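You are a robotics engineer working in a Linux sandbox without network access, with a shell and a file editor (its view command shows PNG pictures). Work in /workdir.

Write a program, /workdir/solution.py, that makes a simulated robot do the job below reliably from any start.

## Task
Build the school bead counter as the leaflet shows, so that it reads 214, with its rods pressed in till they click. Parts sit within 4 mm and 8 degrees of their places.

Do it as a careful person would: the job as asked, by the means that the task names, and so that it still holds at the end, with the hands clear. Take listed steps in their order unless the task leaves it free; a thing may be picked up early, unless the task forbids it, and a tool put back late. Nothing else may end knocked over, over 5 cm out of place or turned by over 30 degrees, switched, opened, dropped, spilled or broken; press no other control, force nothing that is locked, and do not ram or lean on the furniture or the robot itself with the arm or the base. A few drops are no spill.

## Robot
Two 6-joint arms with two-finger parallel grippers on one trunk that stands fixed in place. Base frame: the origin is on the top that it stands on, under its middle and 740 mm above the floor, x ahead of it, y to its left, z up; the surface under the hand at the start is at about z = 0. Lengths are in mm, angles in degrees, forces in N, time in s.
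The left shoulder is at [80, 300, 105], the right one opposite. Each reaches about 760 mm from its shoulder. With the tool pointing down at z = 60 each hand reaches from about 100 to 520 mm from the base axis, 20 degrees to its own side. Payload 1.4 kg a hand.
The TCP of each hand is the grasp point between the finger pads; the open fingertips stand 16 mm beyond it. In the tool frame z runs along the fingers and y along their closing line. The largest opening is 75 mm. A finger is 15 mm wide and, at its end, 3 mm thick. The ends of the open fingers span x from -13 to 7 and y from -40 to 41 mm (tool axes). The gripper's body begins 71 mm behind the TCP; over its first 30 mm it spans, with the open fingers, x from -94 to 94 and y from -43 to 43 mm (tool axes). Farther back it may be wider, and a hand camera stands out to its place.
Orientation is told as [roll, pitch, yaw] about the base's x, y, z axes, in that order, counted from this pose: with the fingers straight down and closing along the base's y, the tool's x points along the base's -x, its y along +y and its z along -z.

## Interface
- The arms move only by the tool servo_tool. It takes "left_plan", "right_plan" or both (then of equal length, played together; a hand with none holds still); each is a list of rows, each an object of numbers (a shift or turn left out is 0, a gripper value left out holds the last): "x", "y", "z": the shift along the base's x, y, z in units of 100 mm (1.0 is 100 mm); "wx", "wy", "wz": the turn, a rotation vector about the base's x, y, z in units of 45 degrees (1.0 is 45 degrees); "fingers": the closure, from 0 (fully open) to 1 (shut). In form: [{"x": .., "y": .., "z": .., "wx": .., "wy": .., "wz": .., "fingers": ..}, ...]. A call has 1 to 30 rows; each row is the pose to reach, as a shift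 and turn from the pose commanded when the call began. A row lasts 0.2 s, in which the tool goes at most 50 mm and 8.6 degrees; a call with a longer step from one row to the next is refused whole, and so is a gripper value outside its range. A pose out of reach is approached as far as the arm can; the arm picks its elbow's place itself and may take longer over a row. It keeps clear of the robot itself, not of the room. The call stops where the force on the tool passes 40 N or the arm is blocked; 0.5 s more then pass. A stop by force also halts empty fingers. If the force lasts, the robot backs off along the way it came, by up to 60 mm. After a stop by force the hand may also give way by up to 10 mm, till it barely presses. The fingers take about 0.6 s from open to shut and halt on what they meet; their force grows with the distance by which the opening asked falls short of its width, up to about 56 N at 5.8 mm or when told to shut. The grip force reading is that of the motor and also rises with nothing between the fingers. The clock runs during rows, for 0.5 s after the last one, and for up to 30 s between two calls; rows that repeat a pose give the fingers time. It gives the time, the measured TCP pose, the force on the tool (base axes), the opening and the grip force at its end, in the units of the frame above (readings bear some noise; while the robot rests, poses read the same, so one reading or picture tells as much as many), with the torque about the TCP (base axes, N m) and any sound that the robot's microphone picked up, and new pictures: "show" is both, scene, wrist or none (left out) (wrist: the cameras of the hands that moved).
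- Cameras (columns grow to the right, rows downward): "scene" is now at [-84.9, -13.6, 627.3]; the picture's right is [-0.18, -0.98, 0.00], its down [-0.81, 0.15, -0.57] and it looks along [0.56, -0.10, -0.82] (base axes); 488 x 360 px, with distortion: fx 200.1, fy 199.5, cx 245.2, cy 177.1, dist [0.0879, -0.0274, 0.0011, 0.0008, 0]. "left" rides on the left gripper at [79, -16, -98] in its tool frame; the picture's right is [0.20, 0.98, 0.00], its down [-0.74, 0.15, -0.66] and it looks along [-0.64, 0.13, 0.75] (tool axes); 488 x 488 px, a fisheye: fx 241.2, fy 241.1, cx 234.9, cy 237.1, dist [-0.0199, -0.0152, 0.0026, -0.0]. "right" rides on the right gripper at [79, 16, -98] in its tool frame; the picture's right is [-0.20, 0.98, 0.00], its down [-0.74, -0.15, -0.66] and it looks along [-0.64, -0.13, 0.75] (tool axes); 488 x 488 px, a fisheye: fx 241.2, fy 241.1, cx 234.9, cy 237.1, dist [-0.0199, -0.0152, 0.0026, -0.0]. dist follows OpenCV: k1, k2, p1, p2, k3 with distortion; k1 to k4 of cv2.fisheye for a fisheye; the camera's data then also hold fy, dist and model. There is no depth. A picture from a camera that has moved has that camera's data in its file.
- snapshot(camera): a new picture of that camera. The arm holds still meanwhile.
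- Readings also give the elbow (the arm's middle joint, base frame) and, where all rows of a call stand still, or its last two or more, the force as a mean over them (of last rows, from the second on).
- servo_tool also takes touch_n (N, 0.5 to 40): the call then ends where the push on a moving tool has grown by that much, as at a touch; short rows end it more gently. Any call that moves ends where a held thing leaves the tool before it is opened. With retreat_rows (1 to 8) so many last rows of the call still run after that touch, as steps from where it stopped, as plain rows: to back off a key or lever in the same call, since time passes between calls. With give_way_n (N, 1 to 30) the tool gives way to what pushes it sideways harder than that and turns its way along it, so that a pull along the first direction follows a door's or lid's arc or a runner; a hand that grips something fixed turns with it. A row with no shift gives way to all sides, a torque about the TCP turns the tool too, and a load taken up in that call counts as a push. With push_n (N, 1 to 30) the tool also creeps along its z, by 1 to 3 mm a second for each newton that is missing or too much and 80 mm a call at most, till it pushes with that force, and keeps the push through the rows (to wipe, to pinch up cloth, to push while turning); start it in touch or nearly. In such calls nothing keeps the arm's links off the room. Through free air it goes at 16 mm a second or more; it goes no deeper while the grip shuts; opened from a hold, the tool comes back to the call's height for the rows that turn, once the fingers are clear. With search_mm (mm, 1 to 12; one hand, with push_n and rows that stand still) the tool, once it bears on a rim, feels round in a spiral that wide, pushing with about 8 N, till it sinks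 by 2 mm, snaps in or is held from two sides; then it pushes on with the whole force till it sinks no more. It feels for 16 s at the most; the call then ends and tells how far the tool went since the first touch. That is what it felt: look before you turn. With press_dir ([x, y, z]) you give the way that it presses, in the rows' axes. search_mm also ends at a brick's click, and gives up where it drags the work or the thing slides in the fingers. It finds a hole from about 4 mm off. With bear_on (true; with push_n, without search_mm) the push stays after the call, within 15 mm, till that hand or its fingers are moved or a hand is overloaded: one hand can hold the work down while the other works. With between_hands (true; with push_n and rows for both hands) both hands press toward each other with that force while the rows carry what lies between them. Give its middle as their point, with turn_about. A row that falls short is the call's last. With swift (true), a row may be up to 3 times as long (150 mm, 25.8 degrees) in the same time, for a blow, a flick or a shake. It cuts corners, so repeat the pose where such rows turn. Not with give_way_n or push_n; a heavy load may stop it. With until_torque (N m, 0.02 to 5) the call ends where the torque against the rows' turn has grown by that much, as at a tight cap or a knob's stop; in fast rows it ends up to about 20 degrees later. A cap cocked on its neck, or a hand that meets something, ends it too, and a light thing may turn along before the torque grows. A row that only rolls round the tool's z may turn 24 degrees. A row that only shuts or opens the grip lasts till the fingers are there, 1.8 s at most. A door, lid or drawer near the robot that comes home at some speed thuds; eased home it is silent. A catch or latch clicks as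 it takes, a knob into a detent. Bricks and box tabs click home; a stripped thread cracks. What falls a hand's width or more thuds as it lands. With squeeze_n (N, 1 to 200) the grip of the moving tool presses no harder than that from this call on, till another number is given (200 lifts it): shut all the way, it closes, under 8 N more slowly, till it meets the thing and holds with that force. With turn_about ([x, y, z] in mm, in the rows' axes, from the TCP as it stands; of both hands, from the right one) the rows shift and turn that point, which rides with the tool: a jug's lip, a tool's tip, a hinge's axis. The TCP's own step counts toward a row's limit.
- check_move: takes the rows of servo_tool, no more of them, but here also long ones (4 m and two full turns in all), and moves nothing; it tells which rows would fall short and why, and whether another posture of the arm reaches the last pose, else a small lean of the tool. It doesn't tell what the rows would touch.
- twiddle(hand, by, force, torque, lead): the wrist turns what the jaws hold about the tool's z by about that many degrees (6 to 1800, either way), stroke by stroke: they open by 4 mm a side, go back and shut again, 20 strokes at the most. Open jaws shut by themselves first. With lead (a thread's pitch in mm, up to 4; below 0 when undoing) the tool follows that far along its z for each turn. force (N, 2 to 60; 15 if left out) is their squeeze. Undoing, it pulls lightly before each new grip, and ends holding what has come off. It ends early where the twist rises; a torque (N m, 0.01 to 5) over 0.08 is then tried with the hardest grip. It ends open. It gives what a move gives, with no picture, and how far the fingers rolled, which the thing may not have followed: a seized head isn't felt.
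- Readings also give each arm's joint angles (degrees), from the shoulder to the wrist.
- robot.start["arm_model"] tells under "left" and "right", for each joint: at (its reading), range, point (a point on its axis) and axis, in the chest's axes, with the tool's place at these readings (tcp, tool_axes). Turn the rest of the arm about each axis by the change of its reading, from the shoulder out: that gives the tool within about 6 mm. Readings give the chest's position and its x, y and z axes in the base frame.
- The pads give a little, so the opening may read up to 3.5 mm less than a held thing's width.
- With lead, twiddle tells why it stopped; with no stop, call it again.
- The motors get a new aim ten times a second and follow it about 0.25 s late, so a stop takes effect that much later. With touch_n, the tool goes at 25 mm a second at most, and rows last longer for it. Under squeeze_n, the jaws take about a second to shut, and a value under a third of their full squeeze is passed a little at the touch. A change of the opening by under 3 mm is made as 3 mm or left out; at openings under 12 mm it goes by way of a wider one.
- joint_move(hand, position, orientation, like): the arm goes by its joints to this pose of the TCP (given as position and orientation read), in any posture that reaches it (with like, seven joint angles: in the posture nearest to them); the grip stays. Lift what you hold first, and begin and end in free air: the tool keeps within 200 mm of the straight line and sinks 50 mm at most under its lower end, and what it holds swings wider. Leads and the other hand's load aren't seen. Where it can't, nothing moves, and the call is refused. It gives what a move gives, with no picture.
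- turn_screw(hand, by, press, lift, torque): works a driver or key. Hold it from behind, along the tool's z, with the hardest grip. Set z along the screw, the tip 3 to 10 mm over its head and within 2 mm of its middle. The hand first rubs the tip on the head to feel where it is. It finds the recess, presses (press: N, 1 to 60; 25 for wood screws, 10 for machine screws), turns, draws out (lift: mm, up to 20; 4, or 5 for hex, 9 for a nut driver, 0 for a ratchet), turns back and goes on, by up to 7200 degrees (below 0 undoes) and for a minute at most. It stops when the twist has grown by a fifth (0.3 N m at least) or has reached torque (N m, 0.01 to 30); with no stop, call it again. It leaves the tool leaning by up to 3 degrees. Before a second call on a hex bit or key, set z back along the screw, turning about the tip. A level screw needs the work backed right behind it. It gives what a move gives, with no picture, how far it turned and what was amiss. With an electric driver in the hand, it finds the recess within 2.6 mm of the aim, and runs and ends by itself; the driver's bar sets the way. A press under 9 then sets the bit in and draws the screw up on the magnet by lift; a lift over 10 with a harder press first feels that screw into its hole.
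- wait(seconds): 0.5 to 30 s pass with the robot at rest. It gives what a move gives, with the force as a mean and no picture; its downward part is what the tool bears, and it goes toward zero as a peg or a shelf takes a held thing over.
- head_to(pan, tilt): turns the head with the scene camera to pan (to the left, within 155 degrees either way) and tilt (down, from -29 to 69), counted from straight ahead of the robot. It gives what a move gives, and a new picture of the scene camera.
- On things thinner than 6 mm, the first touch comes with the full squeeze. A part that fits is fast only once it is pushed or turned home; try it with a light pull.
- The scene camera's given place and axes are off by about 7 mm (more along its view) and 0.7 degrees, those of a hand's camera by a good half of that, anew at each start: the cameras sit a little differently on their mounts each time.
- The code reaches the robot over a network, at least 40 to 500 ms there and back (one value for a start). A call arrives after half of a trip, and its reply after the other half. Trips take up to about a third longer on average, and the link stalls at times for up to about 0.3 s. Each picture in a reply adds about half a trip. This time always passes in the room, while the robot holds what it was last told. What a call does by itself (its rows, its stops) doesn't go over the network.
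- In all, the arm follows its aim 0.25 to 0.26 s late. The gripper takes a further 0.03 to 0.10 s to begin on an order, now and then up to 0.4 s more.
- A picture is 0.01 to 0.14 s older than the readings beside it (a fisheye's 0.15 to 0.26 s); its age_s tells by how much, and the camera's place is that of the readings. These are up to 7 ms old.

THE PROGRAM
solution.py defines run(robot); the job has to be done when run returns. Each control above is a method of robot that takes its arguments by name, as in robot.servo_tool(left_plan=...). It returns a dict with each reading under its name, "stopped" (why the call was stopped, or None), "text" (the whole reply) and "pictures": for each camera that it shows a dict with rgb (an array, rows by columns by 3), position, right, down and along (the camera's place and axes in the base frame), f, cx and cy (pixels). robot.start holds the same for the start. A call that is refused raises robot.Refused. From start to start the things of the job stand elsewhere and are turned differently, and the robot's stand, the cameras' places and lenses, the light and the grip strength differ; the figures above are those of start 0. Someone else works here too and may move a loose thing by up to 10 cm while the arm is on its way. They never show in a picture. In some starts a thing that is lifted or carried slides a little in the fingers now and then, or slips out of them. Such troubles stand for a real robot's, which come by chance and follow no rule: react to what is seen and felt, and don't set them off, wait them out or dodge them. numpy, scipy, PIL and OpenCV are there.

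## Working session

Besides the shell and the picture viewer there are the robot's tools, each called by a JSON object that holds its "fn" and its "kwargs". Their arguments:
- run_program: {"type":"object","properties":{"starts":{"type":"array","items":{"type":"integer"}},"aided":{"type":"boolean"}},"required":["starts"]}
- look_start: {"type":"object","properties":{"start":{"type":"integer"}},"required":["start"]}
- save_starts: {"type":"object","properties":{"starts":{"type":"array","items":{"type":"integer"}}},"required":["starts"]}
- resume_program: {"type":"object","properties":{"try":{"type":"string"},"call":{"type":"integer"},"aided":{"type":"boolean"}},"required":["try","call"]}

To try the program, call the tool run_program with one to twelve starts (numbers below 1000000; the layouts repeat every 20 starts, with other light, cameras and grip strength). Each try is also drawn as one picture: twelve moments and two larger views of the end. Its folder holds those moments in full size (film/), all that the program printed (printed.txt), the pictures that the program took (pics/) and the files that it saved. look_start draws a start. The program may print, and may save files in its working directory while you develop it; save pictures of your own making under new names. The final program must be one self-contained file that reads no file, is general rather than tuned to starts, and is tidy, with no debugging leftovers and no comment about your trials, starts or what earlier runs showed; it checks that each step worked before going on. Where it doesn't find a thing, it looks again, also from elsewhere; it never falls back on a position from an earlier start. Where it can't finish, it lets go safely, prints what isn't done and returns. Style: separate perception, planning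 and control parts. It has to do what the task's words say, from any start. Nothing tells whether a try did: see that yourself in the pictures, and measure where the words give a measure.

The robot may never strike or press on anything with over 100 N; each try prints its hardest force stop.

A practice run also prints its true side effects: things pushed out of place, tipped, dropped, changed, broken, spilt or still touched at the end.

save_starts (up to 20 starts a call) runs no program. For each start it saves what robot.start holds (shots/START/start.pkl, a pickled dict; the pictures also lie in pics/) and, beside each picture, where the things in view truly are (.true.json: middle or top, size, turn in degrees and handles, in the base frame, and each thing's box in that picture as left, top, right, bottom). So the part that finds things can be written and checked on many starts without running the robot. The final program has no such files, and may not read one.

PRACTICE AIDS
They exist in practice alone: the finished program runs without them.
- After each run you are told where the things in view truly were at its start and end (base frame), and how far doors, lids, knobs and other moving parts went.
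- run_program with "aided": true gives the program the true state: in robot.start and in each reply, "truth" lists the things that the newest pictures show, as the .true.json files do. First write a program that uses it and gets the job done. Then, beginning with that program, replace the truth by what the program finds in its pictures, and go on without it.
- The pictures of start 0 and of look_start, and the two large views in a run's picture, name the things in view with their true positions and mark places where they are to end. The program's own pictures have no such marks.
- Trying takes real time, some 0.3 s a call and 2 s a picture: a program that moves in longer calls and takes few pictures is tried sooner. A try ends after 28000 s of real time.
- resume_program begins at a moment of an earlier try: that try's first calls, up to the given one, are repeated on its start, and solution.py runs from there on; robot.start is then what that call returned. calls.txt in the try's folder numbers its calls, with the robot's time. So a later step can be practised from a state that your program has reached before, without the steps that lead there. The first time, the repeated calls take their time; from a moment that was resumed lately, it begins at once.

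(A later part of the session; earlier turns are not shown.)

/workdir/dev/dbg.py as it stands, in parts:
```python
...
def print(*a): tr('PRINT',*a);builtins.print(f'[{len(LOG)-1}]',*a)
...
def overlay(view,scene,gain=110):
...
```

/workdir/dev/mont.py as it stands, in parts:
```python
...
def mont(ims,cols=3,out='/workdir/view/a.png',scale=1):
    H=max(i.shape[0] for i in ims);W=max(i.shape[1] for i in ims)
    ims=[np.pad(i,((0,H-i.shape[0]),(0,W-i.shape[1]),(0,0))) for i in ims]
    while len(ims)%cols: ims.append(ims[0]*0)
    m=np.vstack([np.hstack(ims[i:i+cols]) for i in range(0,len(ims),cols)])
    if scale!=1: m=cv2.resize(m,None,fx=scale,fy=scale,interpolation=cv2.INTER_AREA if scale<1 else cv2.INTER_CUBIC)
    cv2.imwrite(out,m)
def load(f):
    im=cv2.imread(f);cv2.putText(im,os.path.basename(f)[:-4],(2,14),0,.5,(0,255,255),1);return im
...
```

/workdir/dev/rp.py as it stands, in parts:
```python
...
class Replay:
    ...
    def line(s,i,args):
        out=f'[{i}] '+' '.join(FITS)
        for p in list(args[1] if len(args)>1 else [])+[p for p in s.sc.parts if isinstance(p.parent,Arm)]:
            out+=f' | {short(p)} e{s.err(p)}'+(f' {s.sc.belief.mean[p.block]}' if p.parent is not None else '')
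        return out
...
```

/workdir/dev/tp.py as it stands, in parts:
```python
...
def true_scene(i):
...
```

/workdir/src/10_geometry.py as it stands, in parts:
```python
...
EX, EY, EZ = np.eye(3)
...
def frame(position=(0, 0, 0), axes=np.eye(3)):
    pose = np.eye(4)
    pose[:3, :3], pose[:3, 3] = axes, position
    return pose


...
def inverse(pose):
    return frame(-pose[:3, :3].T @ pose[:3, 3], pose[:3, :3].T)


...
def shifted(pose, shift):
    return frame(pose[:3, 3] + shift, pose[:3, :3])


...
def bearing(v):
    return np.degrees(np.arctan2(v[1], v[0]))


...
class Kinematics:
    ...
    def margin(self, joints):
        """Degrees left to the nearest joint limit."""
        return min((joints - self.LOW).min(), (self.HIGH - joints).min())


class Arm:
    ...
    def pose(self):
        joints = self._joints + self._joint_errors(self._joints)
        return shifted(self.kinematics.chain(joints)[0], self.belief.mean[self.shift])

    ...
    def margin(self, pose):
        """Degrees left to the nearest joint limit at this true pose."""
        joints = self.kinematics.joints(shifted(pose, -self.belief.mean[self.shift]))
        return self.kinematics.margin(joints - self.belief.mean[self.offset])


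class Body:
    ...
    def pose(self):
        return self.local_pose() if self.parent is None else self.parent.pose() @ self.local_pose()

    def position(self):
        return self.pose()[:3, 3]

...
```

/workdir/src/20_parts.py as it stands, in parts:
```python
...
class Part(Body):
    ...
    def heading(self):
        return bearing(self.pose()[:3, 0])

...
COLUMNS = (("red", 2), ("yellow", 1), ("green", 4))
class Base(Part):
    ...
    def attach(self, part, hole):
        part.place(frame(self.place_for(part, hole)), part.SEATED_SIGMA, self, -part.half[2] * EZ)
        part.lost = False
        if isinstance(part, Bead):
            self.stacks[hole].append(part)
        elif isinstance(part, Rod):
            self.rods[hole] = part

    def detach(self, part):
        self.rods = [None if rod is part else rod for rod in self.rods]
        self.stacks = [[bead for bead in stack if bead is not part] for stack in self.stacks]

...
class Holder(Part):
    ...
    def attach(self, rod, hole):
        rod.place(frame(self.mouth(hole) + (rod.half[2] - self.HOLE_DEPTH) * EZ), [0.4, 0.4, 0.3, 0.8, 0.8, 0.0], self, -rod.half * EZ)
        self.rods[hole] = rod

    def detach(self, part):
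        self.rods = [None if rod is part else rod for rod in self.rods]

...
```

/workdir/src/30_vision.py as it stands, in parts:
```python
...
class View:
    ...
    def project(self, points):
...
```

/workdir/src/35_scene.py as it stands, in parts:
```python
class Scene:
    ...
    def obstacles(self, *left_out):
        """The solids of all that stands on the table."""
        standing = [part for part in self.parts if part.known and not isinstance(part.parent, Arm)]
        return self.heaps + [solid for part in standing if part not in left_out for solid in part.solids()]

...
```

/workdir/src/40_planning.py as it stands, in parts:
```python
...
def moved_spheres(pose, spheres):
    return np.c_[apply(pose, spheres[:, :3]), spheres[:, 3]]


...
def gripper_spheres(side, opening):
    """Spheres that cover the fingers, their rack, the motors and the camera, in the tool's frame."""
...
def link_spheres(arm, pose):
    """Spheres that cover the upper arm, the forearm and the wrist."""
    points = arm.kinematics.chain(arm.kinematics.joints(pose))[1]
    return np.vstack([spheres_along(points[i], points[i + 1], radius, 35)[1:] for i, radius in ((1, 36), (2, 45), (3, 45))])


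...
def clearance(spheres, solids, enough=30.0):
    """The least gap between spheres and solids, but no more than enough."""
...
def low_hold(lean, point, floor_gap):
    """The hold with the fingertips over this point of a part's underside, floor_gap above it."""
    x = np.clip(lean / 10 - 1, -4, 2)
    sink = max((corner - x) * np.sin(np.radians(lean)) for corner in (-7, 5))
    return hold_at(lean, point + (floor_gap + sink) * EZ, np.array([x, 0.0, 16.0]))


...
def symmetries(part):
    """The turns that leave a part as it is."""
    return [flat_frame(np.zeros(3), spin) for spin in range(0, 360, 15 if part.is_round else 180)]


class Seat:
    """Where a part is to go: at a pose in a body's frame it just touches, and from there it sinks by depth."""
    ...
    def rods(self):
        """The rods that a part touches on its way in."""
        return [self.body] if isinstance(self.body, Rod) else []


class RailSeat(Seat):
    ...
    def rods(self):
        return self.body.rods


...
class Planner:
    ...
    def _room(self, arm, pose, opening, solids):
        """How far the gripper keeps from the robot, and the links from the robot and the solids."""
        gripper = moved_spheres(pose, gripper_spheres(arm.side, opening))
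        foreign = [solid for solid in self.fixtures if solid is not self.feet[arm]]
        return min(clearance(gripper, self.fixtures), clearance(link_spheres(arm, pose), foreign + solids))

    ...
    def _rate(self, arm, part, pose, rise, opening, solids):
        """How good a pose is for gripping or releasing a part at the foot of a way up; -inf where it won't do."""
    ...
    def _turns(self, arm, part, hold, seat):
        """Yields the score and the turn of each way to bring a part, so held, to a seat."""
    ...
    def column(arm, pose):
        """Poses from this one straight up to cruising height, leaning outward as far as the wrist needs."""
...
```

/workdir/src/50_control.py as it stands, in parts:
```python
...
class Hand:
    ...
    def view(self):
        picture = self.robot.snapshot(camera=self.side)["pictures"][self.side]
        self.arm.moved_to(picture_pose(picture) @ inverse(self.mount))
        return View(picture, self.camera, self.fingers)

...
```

```bash
cd /workdir/dev; cat > m1.py <<'E'
from tp import *
import re
M=pickle.load(open('/workdir/runs/010_start9/map.pkl','rb'))
sc,arms,pl=true_scene(9)
A={a.side:a for a in arms}
for b in [(117,221),(129,237),(151,287),(168,283),(120,193)]:
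  for side in ('left','right'):
    print(b,side)
    for lean in (-40,-25,-10,5,20,35,50,60):
        o=[]
        for m in M:
            if m[0]==side and m[1]==b and m[2]==lean:
                t=m[6];n=m[4];P=m[5];arm=A[side]
                if 'every row' in t: r='OK'
                else:
                    rows=[int(x) for x in re.search(r'row ([\d, ]+)\(',t)[1].replace(',',' ').split()]
                    why='b' if "robot's body" in t else 'o' if 'other arm' in t else 'j' if 'joint' in t else '?'
                    r=why+str(n-rows[0])
                g=moved_spheres(P,gripper_spheres(side,44))
                foreign=[s for s in pl.fixtures if s is not pl.feet[arm]]
                o.append(f"{m[3]}:{r}({clearance(g,pl.fixtures):.0f},{clearance(link_spheres(arm,P),foreign):.0f})" if r in('OK','b0','b1','o0','o1') else f'{m[3]}:{r}')
        if any(':OK' in x or '(' in x for x in o): print('   ',lean,' '.join(o))
E
python3 m1.py
```

```text
(117, 221) left
    -40 0:OK(20,30) 15:b6 30:b6 45:b6 60:b7 75:b7 90:b6 105:b7 120:b7 180:b7 195:b6 210:b6 225:b6 240:b5 255:b5 270:b5 285:b4 300:b5 315:b4 330:OK(29,30) 345:OK(24,30)
    -25 0:b6 15:b6 30:b6 45:b6 60:b6 75:b7 90:b6 105:b7 165:b6 180:j7 195:b6 210:b6 225:b6 240:b6 255:b6 270:b4 285:b4 300:b4 315:b4 330:OK(1,30) 345:OK(9,30)
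    -10 0:b6 15:b7 30:b7 45:b7 60:b6 75:b6 90:b6 150:j6 165:j7 180:j7 195:b6 210:j7 225:b7 240:b7 255:b6 270:b4 285:b5 300:b5 315:b4 330:b1(-22,30) 345:OK(-5,30)
(117, 221) right
    -40 195:j10 330:OK(21,30)
    -25 195:j10 330:OK(-17,30)
(129, 237) left
    -40 0:OK(19,30) 15:b6 30:b6 45:b6 60:b6 75:b7 90:b7 105:b7 120:b7 135:b8 180:b7 195:b7 210:b6 225:b6 240:b6 255:b6 270:b5 285:b5 300:b4 315:b4 330:OK(27,30) 345:OK(24,30)
    -25 0:b6 15:b6 30:b6 45:b6 60:b6 75:b7 90:b6 105:b6 120:b7 165:b7 180:b6 195:b7 210:b6 225:b6 240:b6 255:b6 270:b6 285:b4 300:b4 315:b4 330:b1(-9,30) 345:OK(-1,30)
    -10 0:b6 15:b7 30:b7 45:b7 60:b6 75:b6 90:b7 105:b6 165:j6 180:j7 195:b6 210:b6 225:b7 240:b7 255:b7 270:b6 285:b4 300:b5 315:b5 330:b4 345:b0(-21,30)
    5 0:b6 15:b6 30:b7 45:b7 60:b7 75:b6 195:b6 210:j7 225:b7 240:b7 255:b6 270:b6 285:b5 300:b5 315:b5 330:b4 345:b1(-27,30)
(129, 237) right
    -40 195:j10 330:OK(21,30)
    -25 195:j10 330:OK(-18,30)
(151, 287) left
    -40 0:OK(25,30) 15:OK(24,30) 30:OK(19,30) 45:b6 60:b6 75:b6 90:b6 105:b7 120:b7 135:b6 150:b7 195:b7 210:b7 225:b7 240:b7 255:b6 270:b6 285:b6 300:b1(5,30) 315:OK(11,30) 330:OK(16,30) 345:OK(21,30)
    -25 0:b2 15:OK(-5,30) 30:b6 45:b6 60:b6 75:b6 90:b6 105:b7 120:b7 135:b6 150:b7 195:b7 210:b6 225:b7 240:b6 255:b6 270:b6 285:b6 300:b6 315:b4 330:b4 345:b4
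    -10 0:b4 15:b1(-27,30) 30:b6 45:b7 60:b7 75:b7 90:b6 105:b6 120:b7 135:b6 150:b6 195:b6 210:b6 225:b6 240:b6 255:b6 270:b7 285:b7 300:b7 315:b6 330:b5 345:b5
(151, 287) right
    50 30:o9 45:o9 60:o9 75:o9 90:o9 105:o9 120:o5 135:OK(19,30)
    60 30:o9 45:o9 60:o9 75:o9 90:o9 105:o6 120:o5 135:OK(21,30)
(168, 283) left
    -40 0:OK(30,30) 15:OK(30,30) 30:OK(30,30) 45:OK(30,30) 60:OK(29,30) 75:OK(26,30) 90:b6 105:b6 120:b7 135:b7 150:b7 195:b7 210:b7 225:b7 240:b6 255:b6 270:b0(11,30) 285:OK(16,30) 300:OK(22,30) 315:OK(28,30) 330:OK(30,30) 345:OK(30,30)
    -25 0:OK(4,30) 15:OK(12,30) 30:OK(20,30) 45:OK(28,30) 60:OK(29,30) 75:b5 90:b6 105:b6 120:b6 135:b7 150:b6 195:b6 210:b7 225:b6 240:b6 255:b6 270:b5 285:OK(-0,30) 300:b0(-5,30) 315:b1(-7,30) 330:b1(-6,30) 345:b1(-2,30)
    -10 0:b3 15:OK(-13,30) 30:OK(4,30) 45:OK(20,30) 60:b5 75:b5 90:b6 105:b7 120:b6 135:b6 210:b6 225:b6 240:b7 255:b6 270:b5 285:b4 300:OK(-18,30) 315:b4 330:b4 345:b4
    5 0:b4 15:b2 30:OK(-1,30) 45:b5 60:b6 75:b6 90:b5 105:b6 225:b6 240:b6 255:b5 270:b6 285:b5 300:b4 315:b4 330:b5 345:b5
(168, 283) right
    50 30:o9 45:o9 60:o9 75:o9 90:o4 105:o1(21,30) 120:OK(29,30) 135:OK(30,30)
    60 30:o9 45:o9 60:o9 75:o5 90:o2 105:OK(30,30) 120:OK(30,30) 135:OK(30,30)
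(120, 193) left
    -40 0:OK(30,30) 15:b4 30:b4 45:b5 60:b6 75:b7 90:b7 105:b7 165:j7 180:b6 195:j6 210:j6 225:b6 240:b4 255:b4 270:b4 285:b4 300:OK(30,30) 315:OK(30,30) 330:OK(30,30) 345:OK(30,30)
    -25 0:OK(30,30) 15:b4 30:b4 45:b5 60:b7 75:b6 90:b7 105:b6 135:j6 150:j7 165:j7 180:j7 195:j7 210:j7 225:b4 240:b4 255:b4 270:b4 285:b4 300:OK(13,30) 315:OK(20,30) 330:OK(28,30) 345:OK(30,30)
    -10 0:OK(30,30) 15:b4 30:b4 45:b4 60:b5 75:b7 165:j8 180:j7 195:j7 210:j8 225:b5 240:b4 255:b4 270:b4 285:b4 300:b3 315:OK(-11,30) 330:OK(5,30) 345:OK(23,30)
    5 0:b4 15:b4 30:b4 45:b5 60:b5 180:j8 195:j9 210:j9 225:b4 240:b4 255:b4 270:b4 285:b5 300:b5 315:b3 330:OK(-4,30) 345:OK(18,30)
    20 0:b4 15:b4 30:b4 45:b4 195:j7 210:j7 225:b4 240:b4 255:b4 270:b5 285:b5 300:b5 315:b4 330:OK(-7,30) 345:b4
(120, 193) right
    -40 180:j9 195:j10 330:OK(30,30) 345:OK(30,30)
    -25 180:j9 195:j10 330:OK(6,30) 345:OK(7,30)
    -10 180:j9 195:j10 330:OK(-24,30) 345:OK(-12,30)
    35 0:o8 15:o9 30:o8 45:o9 60:b4 75:b4 90:b4 105:b2 120:OK(30,22) 135:OK(30,28) 150:j9 165:j9
    50 0:j4 15:o7 30:b4 45:b4 60:b4 75:b4 90:b4 105:OK(30,26) 120:OK(30,30) 135:OK(30,30) 150:j9 165:j9
    60 15:b4 30:b4 45:b4 60:b4 75:b4 90:b4 105:OK(30,30) 120:OK(30,30) 135:OK(30,30) 150:j9
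```

```bash
cd /workdir/dev; cat > m2.py <<'E'
from tp import *
i=int(sys.argv[1]);sc,arms,pl=true_scene(i);base=sc.base;base.sense=1
for hole in range(3):
    r=sc.rods[hole];sc.holder.detach(r);base.attach(r,hole)
b=min(sc.beads,key=lambda b:np.linalg.norm(b.position()-[60,300,0]));print(b.name,b.position(),'base',base.position(),base.heading())
for x in sc.beads: print('  ',x.name,x.position())
print('tray',sc.bead_tray.position(),sc.bead_tray.heading(),'heaps',[(h.pose[:3,3],h.half) for h in sc.heaps])
k=[c for c,_ in COLUMNS].index(b.colour);seat=Seat(base.rods[k],frame(81.5*EZ),40.,k)
solids=sc.obstacles(b)
for arm in arms:
  for lean in (-55,-40,-25,-10,5,20,35,50,60):
    hold=low_hold(lean,-6.5*EZ,2.5);o=[]
    for turn in symmetries(b):
        P=b.pose()@turn@inverse(hold)
        m=arm.margin(P);m2=arm.margin(shifted(P,20*EZ))
        if m<0: continue
        room=pl._room(arm,P,44,solids)
        if room<0: continue
        gap=clearance(moved_spheres(P,gripper_spheres(arm.side,44)),solids)
        o.append(f'{bearing(turn[:3,0]):.0f}:m{m:.0f}/{m2:.0f} r{room:.0f} g{gap:.0f} s{pl._rate(arm,b,P,20,44,solids):.0f} top{pl.column(arm,P)[-1][2,3]:.0f}')
    if o: print(arm.side,lean,'onward',len(list(pl._turns(arm,b,hold,seat))),' | '.join(o))
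E
for i in 16 19 3; do python3 m2.py $i; done
```

```text
green bead [151.  287.    6.5] base [246. -85.  15.] -32.0
   red bead [121.  163.    6.5]
   red bead [185.  102.   10.5]
   yellow bead [185.  150.   10.5]
   green bead [151.  287.    6.5]
   green bead [241.  174.   10.5]
   green bead [241.  126.   10.5]
   green bead [241.   78.   10.5]
tray [213.  150.    6.5] -90.0 heaps [(array([ 275., -620.,    0.]), array([ 46.48,  46.48, 125.  ])), (array([ 305., -650.,    0.]), array([ 38.22,  38.22, 125.  ])), (array([ 235., -615.,    0.]), array([ 29.64,  29.64, 105.86])), (array([ 270., -580.,    0.]), array([ 29.64,  29.64, 105.86])), (array([ 315., -610.,    0.]), array([22.51, 22.51, 80.4 ])), (array([260., 345.,   0.]), array([21.51, 21.51, 76.8 ])), (array([ 320., -690.,    0.]), array([21.51, 21.51, 76.8 ])), (array([ 255., -655.,    0.]), array([19.17, 19.17, 68.46]))]
right 50 onward 9 105:m51/49 r4 g-24 s-inf top205 | 120:m40/37 r13 g-19 s-inf top205 | 135:m18/14 r19 g-24 s-inf top205
right 60 onward 7 90:m66/66 r4 g-15 s-inf top205 | 105:m62/62 r13 g-22 s-inf top205 | 120:m48/48 r16 g-17 s-inf top205 | 135:m34/31 r21 g-22 s-inf top205
left -55 onward 1 0:m10/6 r19 g-14 s-inf top69 | 60:m17/13 r12 g0 s2 top86 | 75:m20/15 r11 g19 s20 top86 | 90:m23/18 r3 g25 s-inf top86 | -90:m20/15 r11 g-19 s-inf top86 | -75:m17/12 r13 g-22 s-inf top86 | -60:m14/10 r14 g-22 s-inf top69 | -45:m12/8 r16 g-13 s-inf top69 | -30:m11/7 r22 g-9 s-inf top86 | -15:m10/6 r29 g-10 s-inf top69
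left -40 onward 1 0:m17/12 r18 g-6 s-inf top87 | 45:m20/15 r3 g-27 s-inf top87 | 60:m22/17 r12 g1 s5 top104 | 75:m24/18 r10 g17 s19 top104 | -60:m20/15 r5 g-6 s-inf top87 | -45:m19/14 r11 g-4 s-inf top87 | -30:m18/13 r16 g-6 s-inf top87 | -15:m17/12 r21 g-5 s-inf top87
left -25 onward 0 30:m24/19 r3 g-16 s-inf top104 | 45:m25/19 r12 g-21 s-inf top104 | 60:m26/20 r11 g1 s4 top104 | 75:m26/20 r4 g16 s-inf top104
left -10 onward 0 45:m27/22 r4 g-8 s-inf top121 | 60:m25/21 r5 g3 s-inf top121
left 5 onward 0 45:m22/22 r1 g7 s-inf top171
green bead [168.  283.    6.5] base [190. -97.  15.] -136.0
   red bead [120.  193.    6.5]
   red bead [185.  102.   10.5]
   yellow bead [185.  150.   10.5]
   green bead [243.  235.   10.5]
   green bead [168.  283.    6.5]
   green bead [241.  126.   10.5]
   green bead [241.   78.   10.5]
tray [213.  150.    6.5] -90.0 heaps [(array([ 280., -615.,    0.]), array([ 53.04,  53.04, 125.  ])), (array([ 285., -575.,    0.]), array([ 43.13,  43.13, 125.  ])), (array([ 240., -620.,    0.]), array([ 36.89,  36.89, 125.  ])), (array([ 300., -650.,    0.]), array([ 36.33,  36.33, 125.  ])), (array([ 265., -540.,    0.]), array([ 32.1 ,  32.1 , 114.64])), (array([ 320., -615.,    0.]), array([26.3 , 26.3 , 93.92])), (array([250., 350.,   0.]), array([23.96, 23.96, 85.58])), (array([ 260., -655.,    0.]), array([22.96, 22.96, 81.98])), (array([ 325., -575.,    0.]), array([22.96, 22.96, 81.98])), (array([ 310., -690.,    0.]), array([22.51, 22.51, 80.4 ])), (array([ 245., -580.,    0.]), array([21.06, 21.06, 75.22])), (array([ 200., -610.,    0.]), array([18.16, 18.16, 64.87])), (array([285., 370.,   0.]), array([18.16, 18.16, 64.87]))]
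right 35 onward 4 60:m23/18 r0 g4 s-inf top205 | 75:m27/23 r7 g8 s-inf top205 | 90:m26/22 r6 g13 s-inf top205 | 105:m19/14 r6 g8 s-inf top205 | 120:m2/-14 r4 g4 s-inf top205
right 50 onward 3 75:m57/55 r7 g3 s-inf top205 | 90:m56/54 r13 g-20 s-inf top205 | 105:m51/48 r21 g-24 s-inf top205 | 120:m39/36 r29 g-23 s-inf top205
right 60 onward 1 75:m64/64 r7 g0 s-inf top205 | 90:m69/68 r20 g-26 s-inf top205 | 105:m60/60 r30 g-22 s-inf top205 | 120:m46/46 r30 g-22 s-inf top205 | 135:m31/28 r7 g-19 s-inf top205
left -55 onward 0 0:m8/4 r30 g-12 s-inf top86 | 15:m9/5 r3 g-25 s-inf top86 | 60:m16/12 r7 g-28 s-inf top86 | 75:m20/15 r28 g-9 s-inf top86 | 90:m24/19 r17 g12 s20 top103 | -120:m27/21 r0 g-19 s-inf top103 | -105:m23/18 r15 g-19 s-inf top103 | -90:m19/15 r14 g-19 s-inf top86 | -75:m16/11 r16 g-22 s-inf top86 | -60:m12/8 r14 g-19 s-inf top69 | -45:m10/6 r19 g-11 s-inf top69 | -30:m8/4 r29 g-14 s-inf top69 | -15:m7/4 r30 g-11 s-inf top86
left -40 onward 0 0:m16/11 r30 g-8 s-inf top104 | 15:m16/12 r9 g-24 s-inf top104 | 60:m22/17 r4 g-29 s-inf top104 | 75:m25/19 r26 g-9 s-inf top104 | 90:m27/21 r12 g11 s19 top104 | -120:m23/22 r1 g-6 s-inf top104 | -105:m27/21 r7 g-6 s-inf top104 | -90:m24/19 r11 g-8 s-inf top104 | -75:m22/17 r16 g-8 s-inf top104 | -60:m19/14 r22 g-8 s-inf top104 | -45:m17/13 r28 g-7 s-inf top104 | -30:m16/12 r30 g-5 s-inf top104 | -15:m15/11 r30 g-8 s-inf top104
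left -25 onward 1 0:m23/18 r4 g-4 s-inf top121 | 15:m23/18 r12 g-22 s-inf top121 | 30:m24/19 r20 g-30 s-inf top121 | 45:m25/20 r21 g-36 s-inf top121 | 60:m27/21 r23 g-27 s-inf top121 | 75:m28/22 r19 g-9 s-inf top121 | 90:m24/22 r8 g12 s-inf top121 | -120:m20/21 r0 g-4 s-inf top104 | -105:m25/22 r10 g-1 s-inf top121 | -90:m27/21 r6 g-2 s-inf top121
left -10 onward 0 30:m29/24 r4 g-23 s-inf top154 | 45:m29/24 r20 g-24 s-inf top154 | 60:m27/23 r21 g-25 s-inf top138 | 75:m25/23 r12 g-4 s-inf top138 | 90:m22/21 r6 g11 s-inf top121 | -120:m20/20 r0 g-2 s-inf top121 | -105:m22/22 r7 g1 s-inf top121 | -90:m25/23 r14 g4 s13 top138
left 5 onward 0 45:m24/25 r17 g-0 s-0 top205 | 60:m23/24 r11 g-3 s-inf top205 | 75:m23/22 r8 g1 s-inf top188 | 90:m22/19 r7 g13 s-inf top171 | -120:m21/17 r1 g2 s-inf top154 | -105:m22/20 r7 g4 s-inf top171 | -90:m23/22 r8 g9 s16 top188 | -75:m23/24 r12 g4 s13 top205
left 20 onward 3 45:m20/23 r5 g2 s-inf top188 | 60:m21/20 r4 g6 s-inf top137 | 75:m23/17 r7 g11 s-inf top121 | 90:m8/8 r7 g17 s-inf top104 | -105:m11/11 r7 g8 s-inf top104 | -90:m22/18 r6 g14 s-inf top121 | -75:m21/21 r4 g8 s-inf top154 | -60:m20/24 r2 g4 s-inf top188
left 35 onward 5 60:m10/10 r0 g4 s-inf top86
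red bead [117.  221.    6.5] base [234. -47.  15.] 178.0
   red bead [117.  221.    6.5]
   red bead [185.  152.   10.5]
   yellow bead [185.  200.   10.5]
   green bead [194.  332.    6.5]
   green bead [183.  261.   10.5]
   green bead [241.  176.   10.5]
   green bead [241.  128.   10.5]
tray [213.  200.    6.5] -90.0 heaps [(array([ 255., -585.,    0.]), array([ 33.55,  33.55, 119.81])), (array([ 290., -615.,    0.]), array([ 30.08,  30.08, 107.44])), (array([ 330., -645.,    0.]), array([23.4 , 23.4 , 83.56]))]
right -55 onward 2 -30:m20/20 r15 g-15 s-inf top205
right -40 onward 2 -30:m18/18 r21 g-10 s-inf top205
right 35 onward 10 105:m55/52 r4 g3 s-inf top205 | 120:m49/46 r10 g3 s11 top205 | 135:m39/35 r9 g5 s12 top205 | 150:m23/19 r2 g8 s-inf top205
right 50 onward 9 90:m63/63 r1 g3 s-inf top205 | 105:m67/67 r19 g-3 s-inf top205 | 120:m55/55 r30 g-14 s-inf top205 | 135:m46/46 r30 g-19 s-inf top205 | 150:m35/32 r29 g-24 s-inf top205
right 60 onward 6 90:m56/58 r4 g3 s-inf top205 | 105:m60/61 r27 g-4 s-inf top205 | 120:m49/49 r30 g-17 s-inf top205 | 135:m37/37 r30 g-25 s-inf top205 | 150:m29/29 r30 g-22 s-inf top205
left -55 onward 1 0:m14/10 r19 g-9 s-inf top69 | 15:m17/12 r18 g-9 s-inf top86 | 30:m20/15 r16 g-9 s-inf top86 | 45:m24/18 r6 g-11 s-inf top86 | -150:m23/18 r5 g15 s-inf top86 | -90:m11/7 r6 g-17 s-inf top86 | -60:m9/5 r18 g-15 s-inf top69 | -45:m9/5 r15 g-15 s-inf top69 | -30:m10/6 r15 g-15 s-inf top69 | -15:m12/8 r18 g-10 s-inf top69
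left -40 onward 2 0:m20/15 r20 g-10 s-inf top87 | 15:m22/17 r17 g-10 s-inf top104 | 30:m24/19 r14 g-6 s-inf top104 | 45:m26/20 r2 g-8 s-inf top104 | -90:m18/13 r16 g-6 s-inf top87 | -75:m17/12 r22 g-7 s-inf top104 | -60:m17/12 r27 g-8 s-inf top87 | -45:m17/12 r30 g-10 s-inf top87 | -30:m17/13 r29 g-10 s-inf top87 | -15:m19/14 r24 g-10 s-inf top87
left -25 onward 2 0:m25/20 r17 g2 s10 top104 | 15:m26/20 r17 g-2 s-inf top104 | 30:m27/20 r9 g-2 s-inf top104 | -30:m24/18 r1 g-2 s-inf top121 | -15:m24/19 r9 g-2 s-inf top104
left -10 onward 0 0:m27/22 r10 g7 s16 top138 | 15:m25/22 r10 g4 s12 top121 | 30:m23/21 r1 g2 s-inf top121 | -135:m24/21 r3 g9 s-inf top121
left 5 onward 0 0:m22/23 r5 g13 s-inf top188 | -120:m22/22 r0 g5 s-inf top171
```

```bash
cd /workdir; ls runs/012_start16 runs/012_start6 | head -30; ls runs/012_start16/film
```

```text
runs/012_start16:
calls.txt
events.pkl
film
film.png
log.pkl
o000.jpg
o004.jpg
o008.jpg
o009.jpg
o013.jpg
o015.jpg
o017.jpg
o019.jpg
o021.jpg
o023.jpg
o025.jpg
o027.jpg
o029.jpg
o033.jpg
o037.jpg
o039.jpg
o046.jpg
o049.jpg
o052.jpg
o065.jpg
o069.jpg
o071.jpg
o077.jpg
o079.jpg
00_0s.png
01_24s.png
02_52s.png
03_90s.png
04_118s.png
05_151s.png
06_192s.png
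07_238s.png
08_296s.png
09_411s.png
10_511s.png
11_610s.png
```

View /workdir/runs/012_start16/film.png

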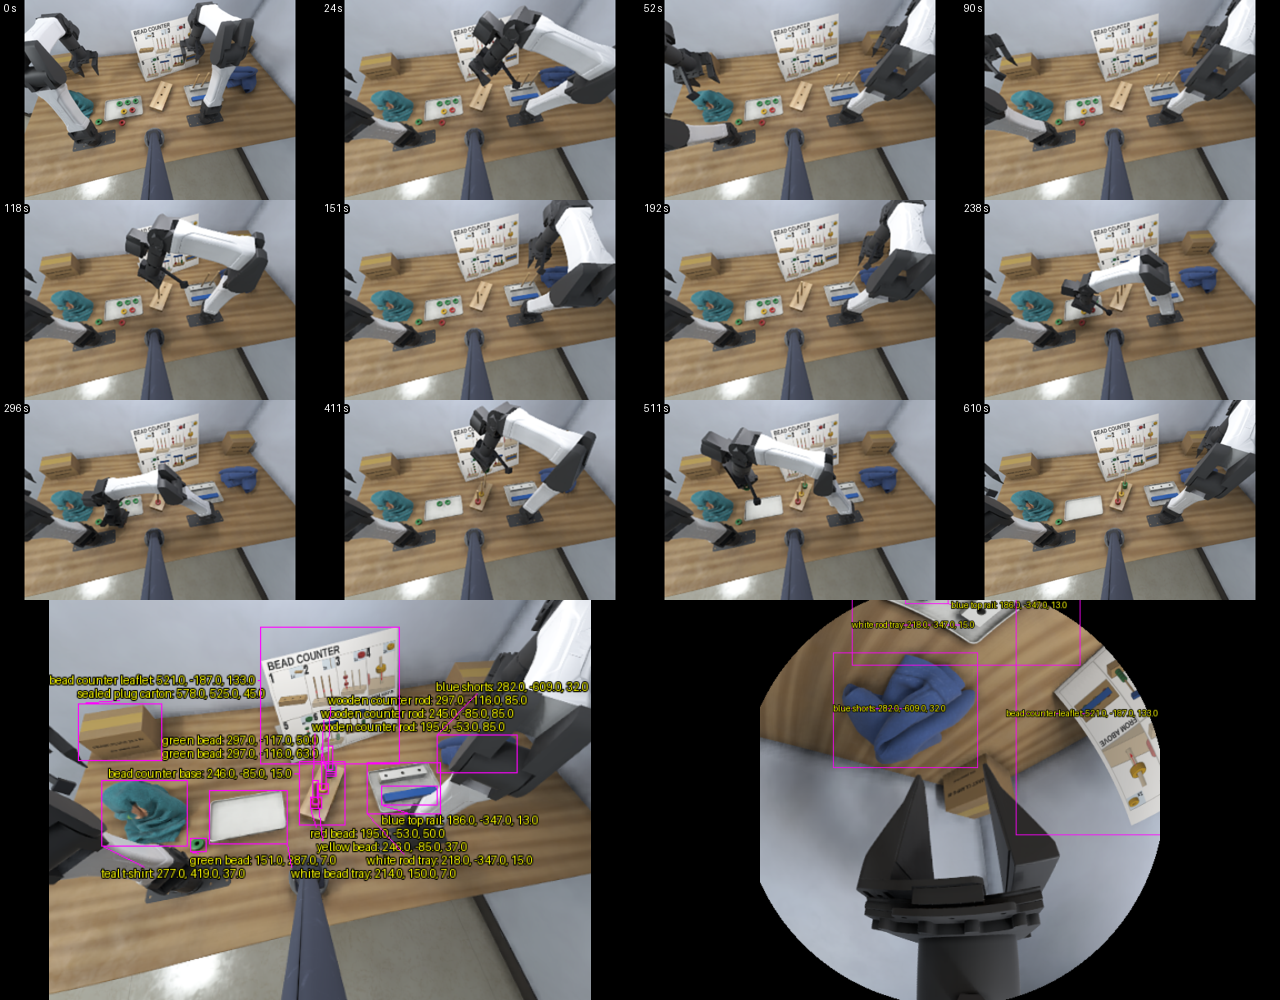

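```bash
cd /workdir; for s in 9 12 14 20 27 15 17 18; do echo "== $s: MISSED $(grep -c MISSED runs/012_start$s/trace.txt) unsettled $(grep -c unsettled runs/012_start$s/trace.txt) lag $(grep -c ' lag ' runs/012_start$s/trace.txt)"; grep PRINT runs/012_start$s/trace.txt | cut -c1-150; done; awk -F'[][ ]' '$2>=165 && $2<=215' runs/012_start9/trace.txt | cut -c1-260
```

```text
== 9: MISSED 6 unsettled 2 lag 1
[180 266s] PRINT threading a yellow bead: the yellow bead or its seat has shifted
[401 527s] PRINT The bead counter is built and reads 214.
== 12: MISSED 1 unsettled 3 lag 0
[177 264s] PRINT threading a yellow bead: the yellow bead or its seat has shifted
[359 518s] PRINT The bead counter is built and reads 214.
== 14: MISSED 2 unsettled 2 lag 1
[15 39s] PRINT pressing in a rod: the rod tray isn't where it was
[24 57s] PRINT pressing in a rod: the rod tray isn't where it was
[60 112s] PRINT pressing in a rod: the rod tray isn't where it was
[73 133s] PRINT pressing in a rod: the rod tray isn't where it was
[229 352s] PRINT threading a yellow bead: the yellow bead or its seat has shifted
[385 567s] PRINT The bead counter is built and reads 214.
== 20: MISSED 5 unsettled 1 lag 0
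[419 642s] PRINT The bead counter is built and reads 214.
== 27: MISSED 0 unsettled 2 lag 1
[326 546s] PRINT setting the rail on: the rail doesn't sit on all three rods
[363 606s] PRINT The bead counter is built and reads 214.
== 15: MISSED 0 unsettled 1 lag 0
[307 458s] PRINT The bead counter is built and reads 214.
== 17: MISSED 1 unsettled 1 lag 2
[318 444s] PRINT The bead counter is built and reads 214.
== 18: MISSED 0 unsettled 2 lag 2
[350 504s] PRINT The bead counter is built and reads 214.
[166 250s] look bt94 Y79 G99 G99 G99 | Y [188.4 152.4  10.5] e[ 3.4  2.4 -0.5] sense -9.0
[169 252s] look bt95 Y65 G99 G97 G99 | Y [188.2 152.7  10.5] e[ 3.2  2.7 -0.5] sense -9.0
[174 257s] grasped 32.3 [-0.5 -0.  12.2] [-19.3  -0.  -54. ]
[175 257s] chosen Stance r [ 239. -103.  178.] L19 d6 m18 26.1 rejected 0
[178 264s] look Y*65 Y*74 B98/r85/r88/r96/R99/R99 bt94 G87 G98 G94 | B [ 242.  -101.4   15. ] e[0.  1.6 0. ] | Y [240.1 -99.9 197.2] e[ 2.1  1.1 -0.8] held [ 0.2  0.   0.3 -0.  -0.2  0. ] sense -9.0
[180 266s] look Y*58 Y*69 B99/r91/r93/r96/R99/R99 bt94 G99 G99 G99 | B [ 242.  -101.4   15. ] e[-0.   1.6  0. ] | Y [243.6 -99.6 180.4] e[ 3.6  3.4 -4.6] held [-0.4 -0.1  4.  -0.1  7.4  0.1] sense -9.0
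[180 266s] PRINT threading a yellow bead: the yellow bead or its seat has shifted
[183 269s] chosen Stance r [ 236. -107.  180.] L27 d-9 m25 24.9 rejected 0
[185 271s] look Y*70 Y*70 B99/r88/r94/r92/R99/R99 bt98 G91 G99 G94 | B [ 242.  -101.6   15. ] e[-0.   1.4  0. ] | Y [ 241.6 -101.3  189.8] e[ 3.6  2.7 -4.2] held [-0.3 -0.1  4.3 -0.1  7.6  0. ] sense -9.0
[187 272s] look Y*78 Y*78 B99/r85/r94/r95/R99/R99 bt97 G89 G99 G96 | B [ 242.  -101.6   15. ] e[0.  1.4 0. ] | Y [ 242.8 -102.3  183.6] e[ 3.8  2.7 -4.4] held [-0.4 -0.3  4.3 -0.2  7.7  0.1] sense -9.0
[189 274s] look Y*78 Y*78 B99/r83/r93/r97/R99/R99 bt95 G89 G99 G96 | B [ 242.1 -101.4   15. ] e[0.1 1.6 0. ] | Y [ 242.8 -101.7  171.5] e[ 3.8  2.3 -3.5] held [-0.5 -0.4  4.5 -0.2  7.5  0.1] sense -9.0
[192 279s] push 0 rest [0.9 0.9 1.1] F [ 1.1  0.6 -0.4] w 32.3
[192 279s] entered [ -0.1  -1.5 -13.8]
[193 281s] push 0 rest [1.4 0.3 1.9] F [0.7 1.1 0. ] w 32.3
[197 284s] look B99/r86/r96/r95/R99/R99/Y90 bt97 G90 G98 G94 | Y [ 242.3 -101.3   36.6] e[ 0.3  0.7 -0.4] seat [-0.2 -0.3  0.1 -0.  -0.   0. ] sense -9.0
[197 284s] == threading a green bead
[198 284s] chosen Grip r [240.  76.  23.] L20 d-19 m48 80.2 rejected 0
[198 284s] PICK green bead r [240.  76.  23.] L20 d-19 m48 o 50
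[201 292s] look bt98 G88 G94 G99 G89 | G [242.9  79.8  10.5] e[ 1.9  1.8 -0.5] sense -9.0
[203 294s] look bt99 G80 G90 G99 G86 | G [242.5  79.9  10.5] e[ 1.5  1.9 -0.5] sense -9.0
[205 297s] grasped 32.3 [ 0.1  0.  13. ] [-19.5  -0.  -53.9]
[206 297s] chosen Stance r [ 286. -140.  178.] L20 d3 m19 26.3 rejected 0
[209 303s] look G*92 B98/r89/r92/r92/R99/R99/Y88 bt93 rt99 G99 | B [ 241.8 -101.1   15. ] e[-0.2  1.9  0. ] | G [ 290.  -136.6  192.9] e[ 1.   1.4 -0.1] held [-0.5  0.1 -0.5 -0.  -0.3  0. ] sense -9.0
[211 305s] look G*96 B99/r92/r93/r92/R99/R99/Y95 bt94 rt99 G99 | B [ 242. -101.   15.] e[-0.  2.  0.] | G [ 289.8 -138.2  184.5] e[ 0.8  1.8 -0.5] held [-0.4  0.2 -0.5 -0.1 -0.1  0. ] sense -9.0
[213 307s] look G*96 B99/r90/r93/r96/R99/R99/Y93 bt93 rt99 G99 G99 | B [ 242.1 -100.9   15. ] e[0.1 2.1 0. ] | G [ 290.4 -137.   171.8] e[ 0.4  1.  -1.2] held [-0.4  0.2 -0.5 -0.2 -0.1  0.1] sense -9.0
[215 310s] push 0 rest [ 0.7  0.2 -0.7] F [ 0.2 -0.1  0.3] w 32.3
[215 310s] entered [ -0.5  -0.7 -15.7]
```

```bash
cd /workdir; cat dev/mont.py; cat dev/rp.py; python3 dev/mont.py a 2 0.65 runs/012_start9/o180.jpg runs/012_start9/o185.jpg runs/012_start20/o204.jpg runs/012_start6/o137.jpg
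```

```text
import sys,cv2,glob,numpy as np,os
def mont(ims,cols=3,out='/workdir/view/a.png',scale=1):
    H=max(i.shape[0] for i in ims);W=max(i.shape[1] for i in ims)
    ims=[np.pad(i,((0,H-i.shape[0]),(0,W-i.shape[1]),(0,0))) for i in ims]
    while len(ims)%cols: ims.append(ims[0]*0)
    m=np.vstack([np.hstack(ims[i:i+cols]) for i in range(0,len(ims),cols)])
    if scale!=1: m=cv2.resize(m,None,fx=scale,fy=scale,interpolation=cv2.INTER_AREA if scale<1 else cv2.INTER_CUBIC)
    cv2.imwrite(out,m)
def load(f):
    im=cv2.imread(f);cv2.putText(im,os.path.basename(f)[:-4],(2,14),0,.5,(0,255,255),1);return im
if __name__=='__main__':
    mont([load(f) for f in sys.argv[4:]],int(sys.argv[2]),'/workdir/view/'+sys.argv[1]+'.png',float(sys.argv[3]))
# replays the scene-level events of a run with the present perception code
from L import *
TN={'base':'bead counter base','rod':'wooden counter rod','rail':'blue top rail','bead tray':'white bead tray','rod tray':'white rod tray'}
def short(p): return p.colour[0].upper() if isinstance(p,Bead) else {'base':'B','rod':'r','rail':'RL','bead tray':'bt','rod tray':'rt','rod holder':'H'}.get(p.name,'f')
FITS=[];_fp=fit_parts
def fit_parts(view,parts,*a):
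    S=_fp(view,parts,*a)
    if S: FITS.append('/'.join(f'{short(p)}{"*" if isinstance(p.parent,Arm) else ""}{"" if S[p]>=p.least_support else "!"}{min(99,100*S[p]):.0f}' for p in parts if p in S))
    return S
class Replay:
    def __init__(s,run):
        s.R=R=glob.glob('/workdir/runs/'+run)[0];s.L=L=pickle.load(open(R+'/log.pkl','rb'));s.E=pickle.load(open(R+'/events.pkl','rb'))
        s.PNG=dict(zip([i for i,l in enumerate(L) if i and l[2].get('pictures')],[f for f in sorted(glob.glob(R+'/pics/*.png'),key=lambda f:int(os.path.basename(f).split('_')[0])) if '/000_' not in f]))
        class F: start=L[0][2]
        s.w=Worker(F);s.sc=s.w.scene;s.H={h.side:h for h in s.w.hands};s.view=None;s.vi=None
    def picture(s,i,c):
        p=s.L[i][2]['pictures'][c];return p if i==0 else dict(p,rgb=cv2.imread(s.PNG[i])[...,::-1])
    def dec(s,x):
        k=x[0]
        if k=='view':
            if s.vi!=x[1:3]:
                h=s.H.get(x[1]);s.vi=x[1:3]
                if h: h.arm.opening=x[3]
                s.view=View(s.picture(x[2],x[1]),h.camera,h.fingers) if h else View(s.picture(x[2],'scene'),s.w.head)
            return s.view
        if k=='arm': return s.H[x[1]].arm
        if k=='part': return s.sc.parts[x[1]]
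        if k=='seat': return RailSeat(s.sc.base) if x[1]=='RailSeat' else Seat(s.sc.table if x[2]<0 else s.sc.parts[x[2]],*x[3:])
        if k=='tuple': return tuple(s.dec(y) for y in x[1])
        return x[1]
    def true_of(s,p):
        T=s.L[s.vi[1]][2].get('truth') or [];T=T.get('things',T) if isinstance(T,dict) else T
        c=[np.array(t['centre'],float) for t in T if t['name']==TN.get(p.name,p.name)]
        return min(c,key=lambda c:np.linalg.norm(c-p.position())) if c else None
    def err(s,p):
        t=s.true_of(p);return None if t is None else p.position()-t
    def __iter__(s):
        for name,i,a,k in s.E:
            if name=='moved': s.H[a].arm.moved_to(k);continue
            args=[s.dec(x) for x in a];FITS.clear();s.before=(name,i,args)
            if getattr(s,'stop',None)==i and name=='observe': return
            r=getattr(s.sc,name)(*args,**k)
            yield name,i,args,r
    def line(s,i,args):
        out=f'[{i}] '+' '.join(FITS)
        for p in list(args[1] if len(args)>1 else [])+[p for p in s.sc.parts if isinstance(p.parent,Arm)]:
            out+=f' | {short(p)} e{s.err(p)}'+(f' {s.sc.belief.mean[p.block]}' if p.parent is not None else '')
        return out
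np.set_printoptions(precision=1)
if __name__=='__main__':
    rp=Replay(sys.argv[1]);a,b=map(int,sys.argv[2:4]);ims=[]
    for name,i,args,r in rp:
        if i>b: break
        if i>=a and name=='observe':
            print(rp.line(i,args))
            if str(i) in sys.argv[4:]: cv2.imwrite(f'/tmp/r{i}.jpg',overlay(rp.view,[p for p in rp.sc.parts if p.known],rp.sc.screens,2))
        elif i>=a: print(f'[{i}]',name)
```

View /workdir/view/a.png

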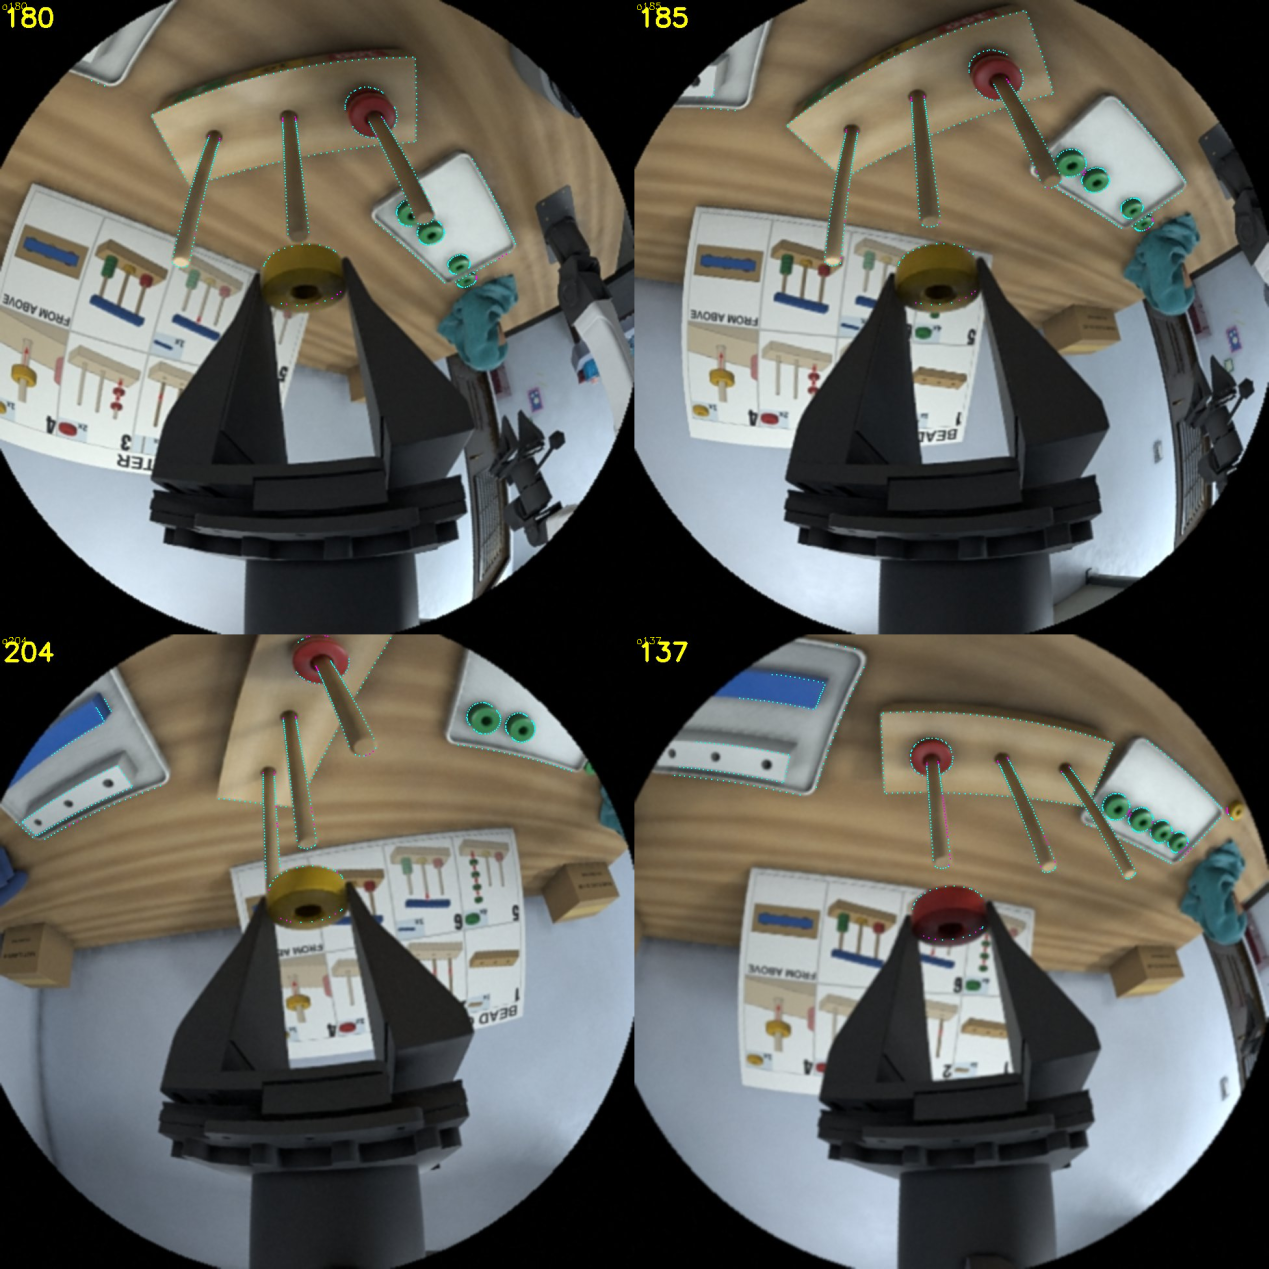

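```bash
cd /workdir/dev; cat > z1.py <<'E'
from rp import *
ims=[]
for run,calls in [a.split(':') for a in sys.argv[1:]]:
    calls=list(map(int,calls.split(',')));rp=Replay(run)
    for name,i,args,r in rp:
        if i>max(calls): break
        if i in calls and name=='observe':
            print(rp.line(i,args));p=rp.view.camera.parent.load;sc=6
            im=overlay(rp.view,[p],rp.sc.screens,sc,170);u=(rp.view.project(p.position())*sc).astype(int)
            ims.append(im[u[1]-200:u[1]+200,u[0]-250:u[0]+250])
mont(ims,3)
E
time python3 z1.py 012_start9:178,180,209 012_start6:135,137,139
```

```text
[178]  | B e[0.  1.6 0. ] | Y e[ 2.1  1.1 -0.8] [ 0.2  0.   0.3 -0.  -0.2  0. ]
[180]  | B e[-0.   1.6  0. ] | Y e[ 3.6  3.4 -4.6] [-0.4 -0.1  4.  -0.1  7.4  0.1]
[209]  | B e[-0.2  1.9  0. ] | G e[ 1.   1.4 -0.1] [-0.5  0.1 -0.5 -0.  -0.3  0. ]
[137]  | B e[-1.2 -3.1  0. ] | R e[ 2.8 -2.9 -5.3] [-0.2 -0.2  4.7 -0.1  8.   0. ]
real	1m9.969s
user	1m52.862s
sys	0m0.811s
```

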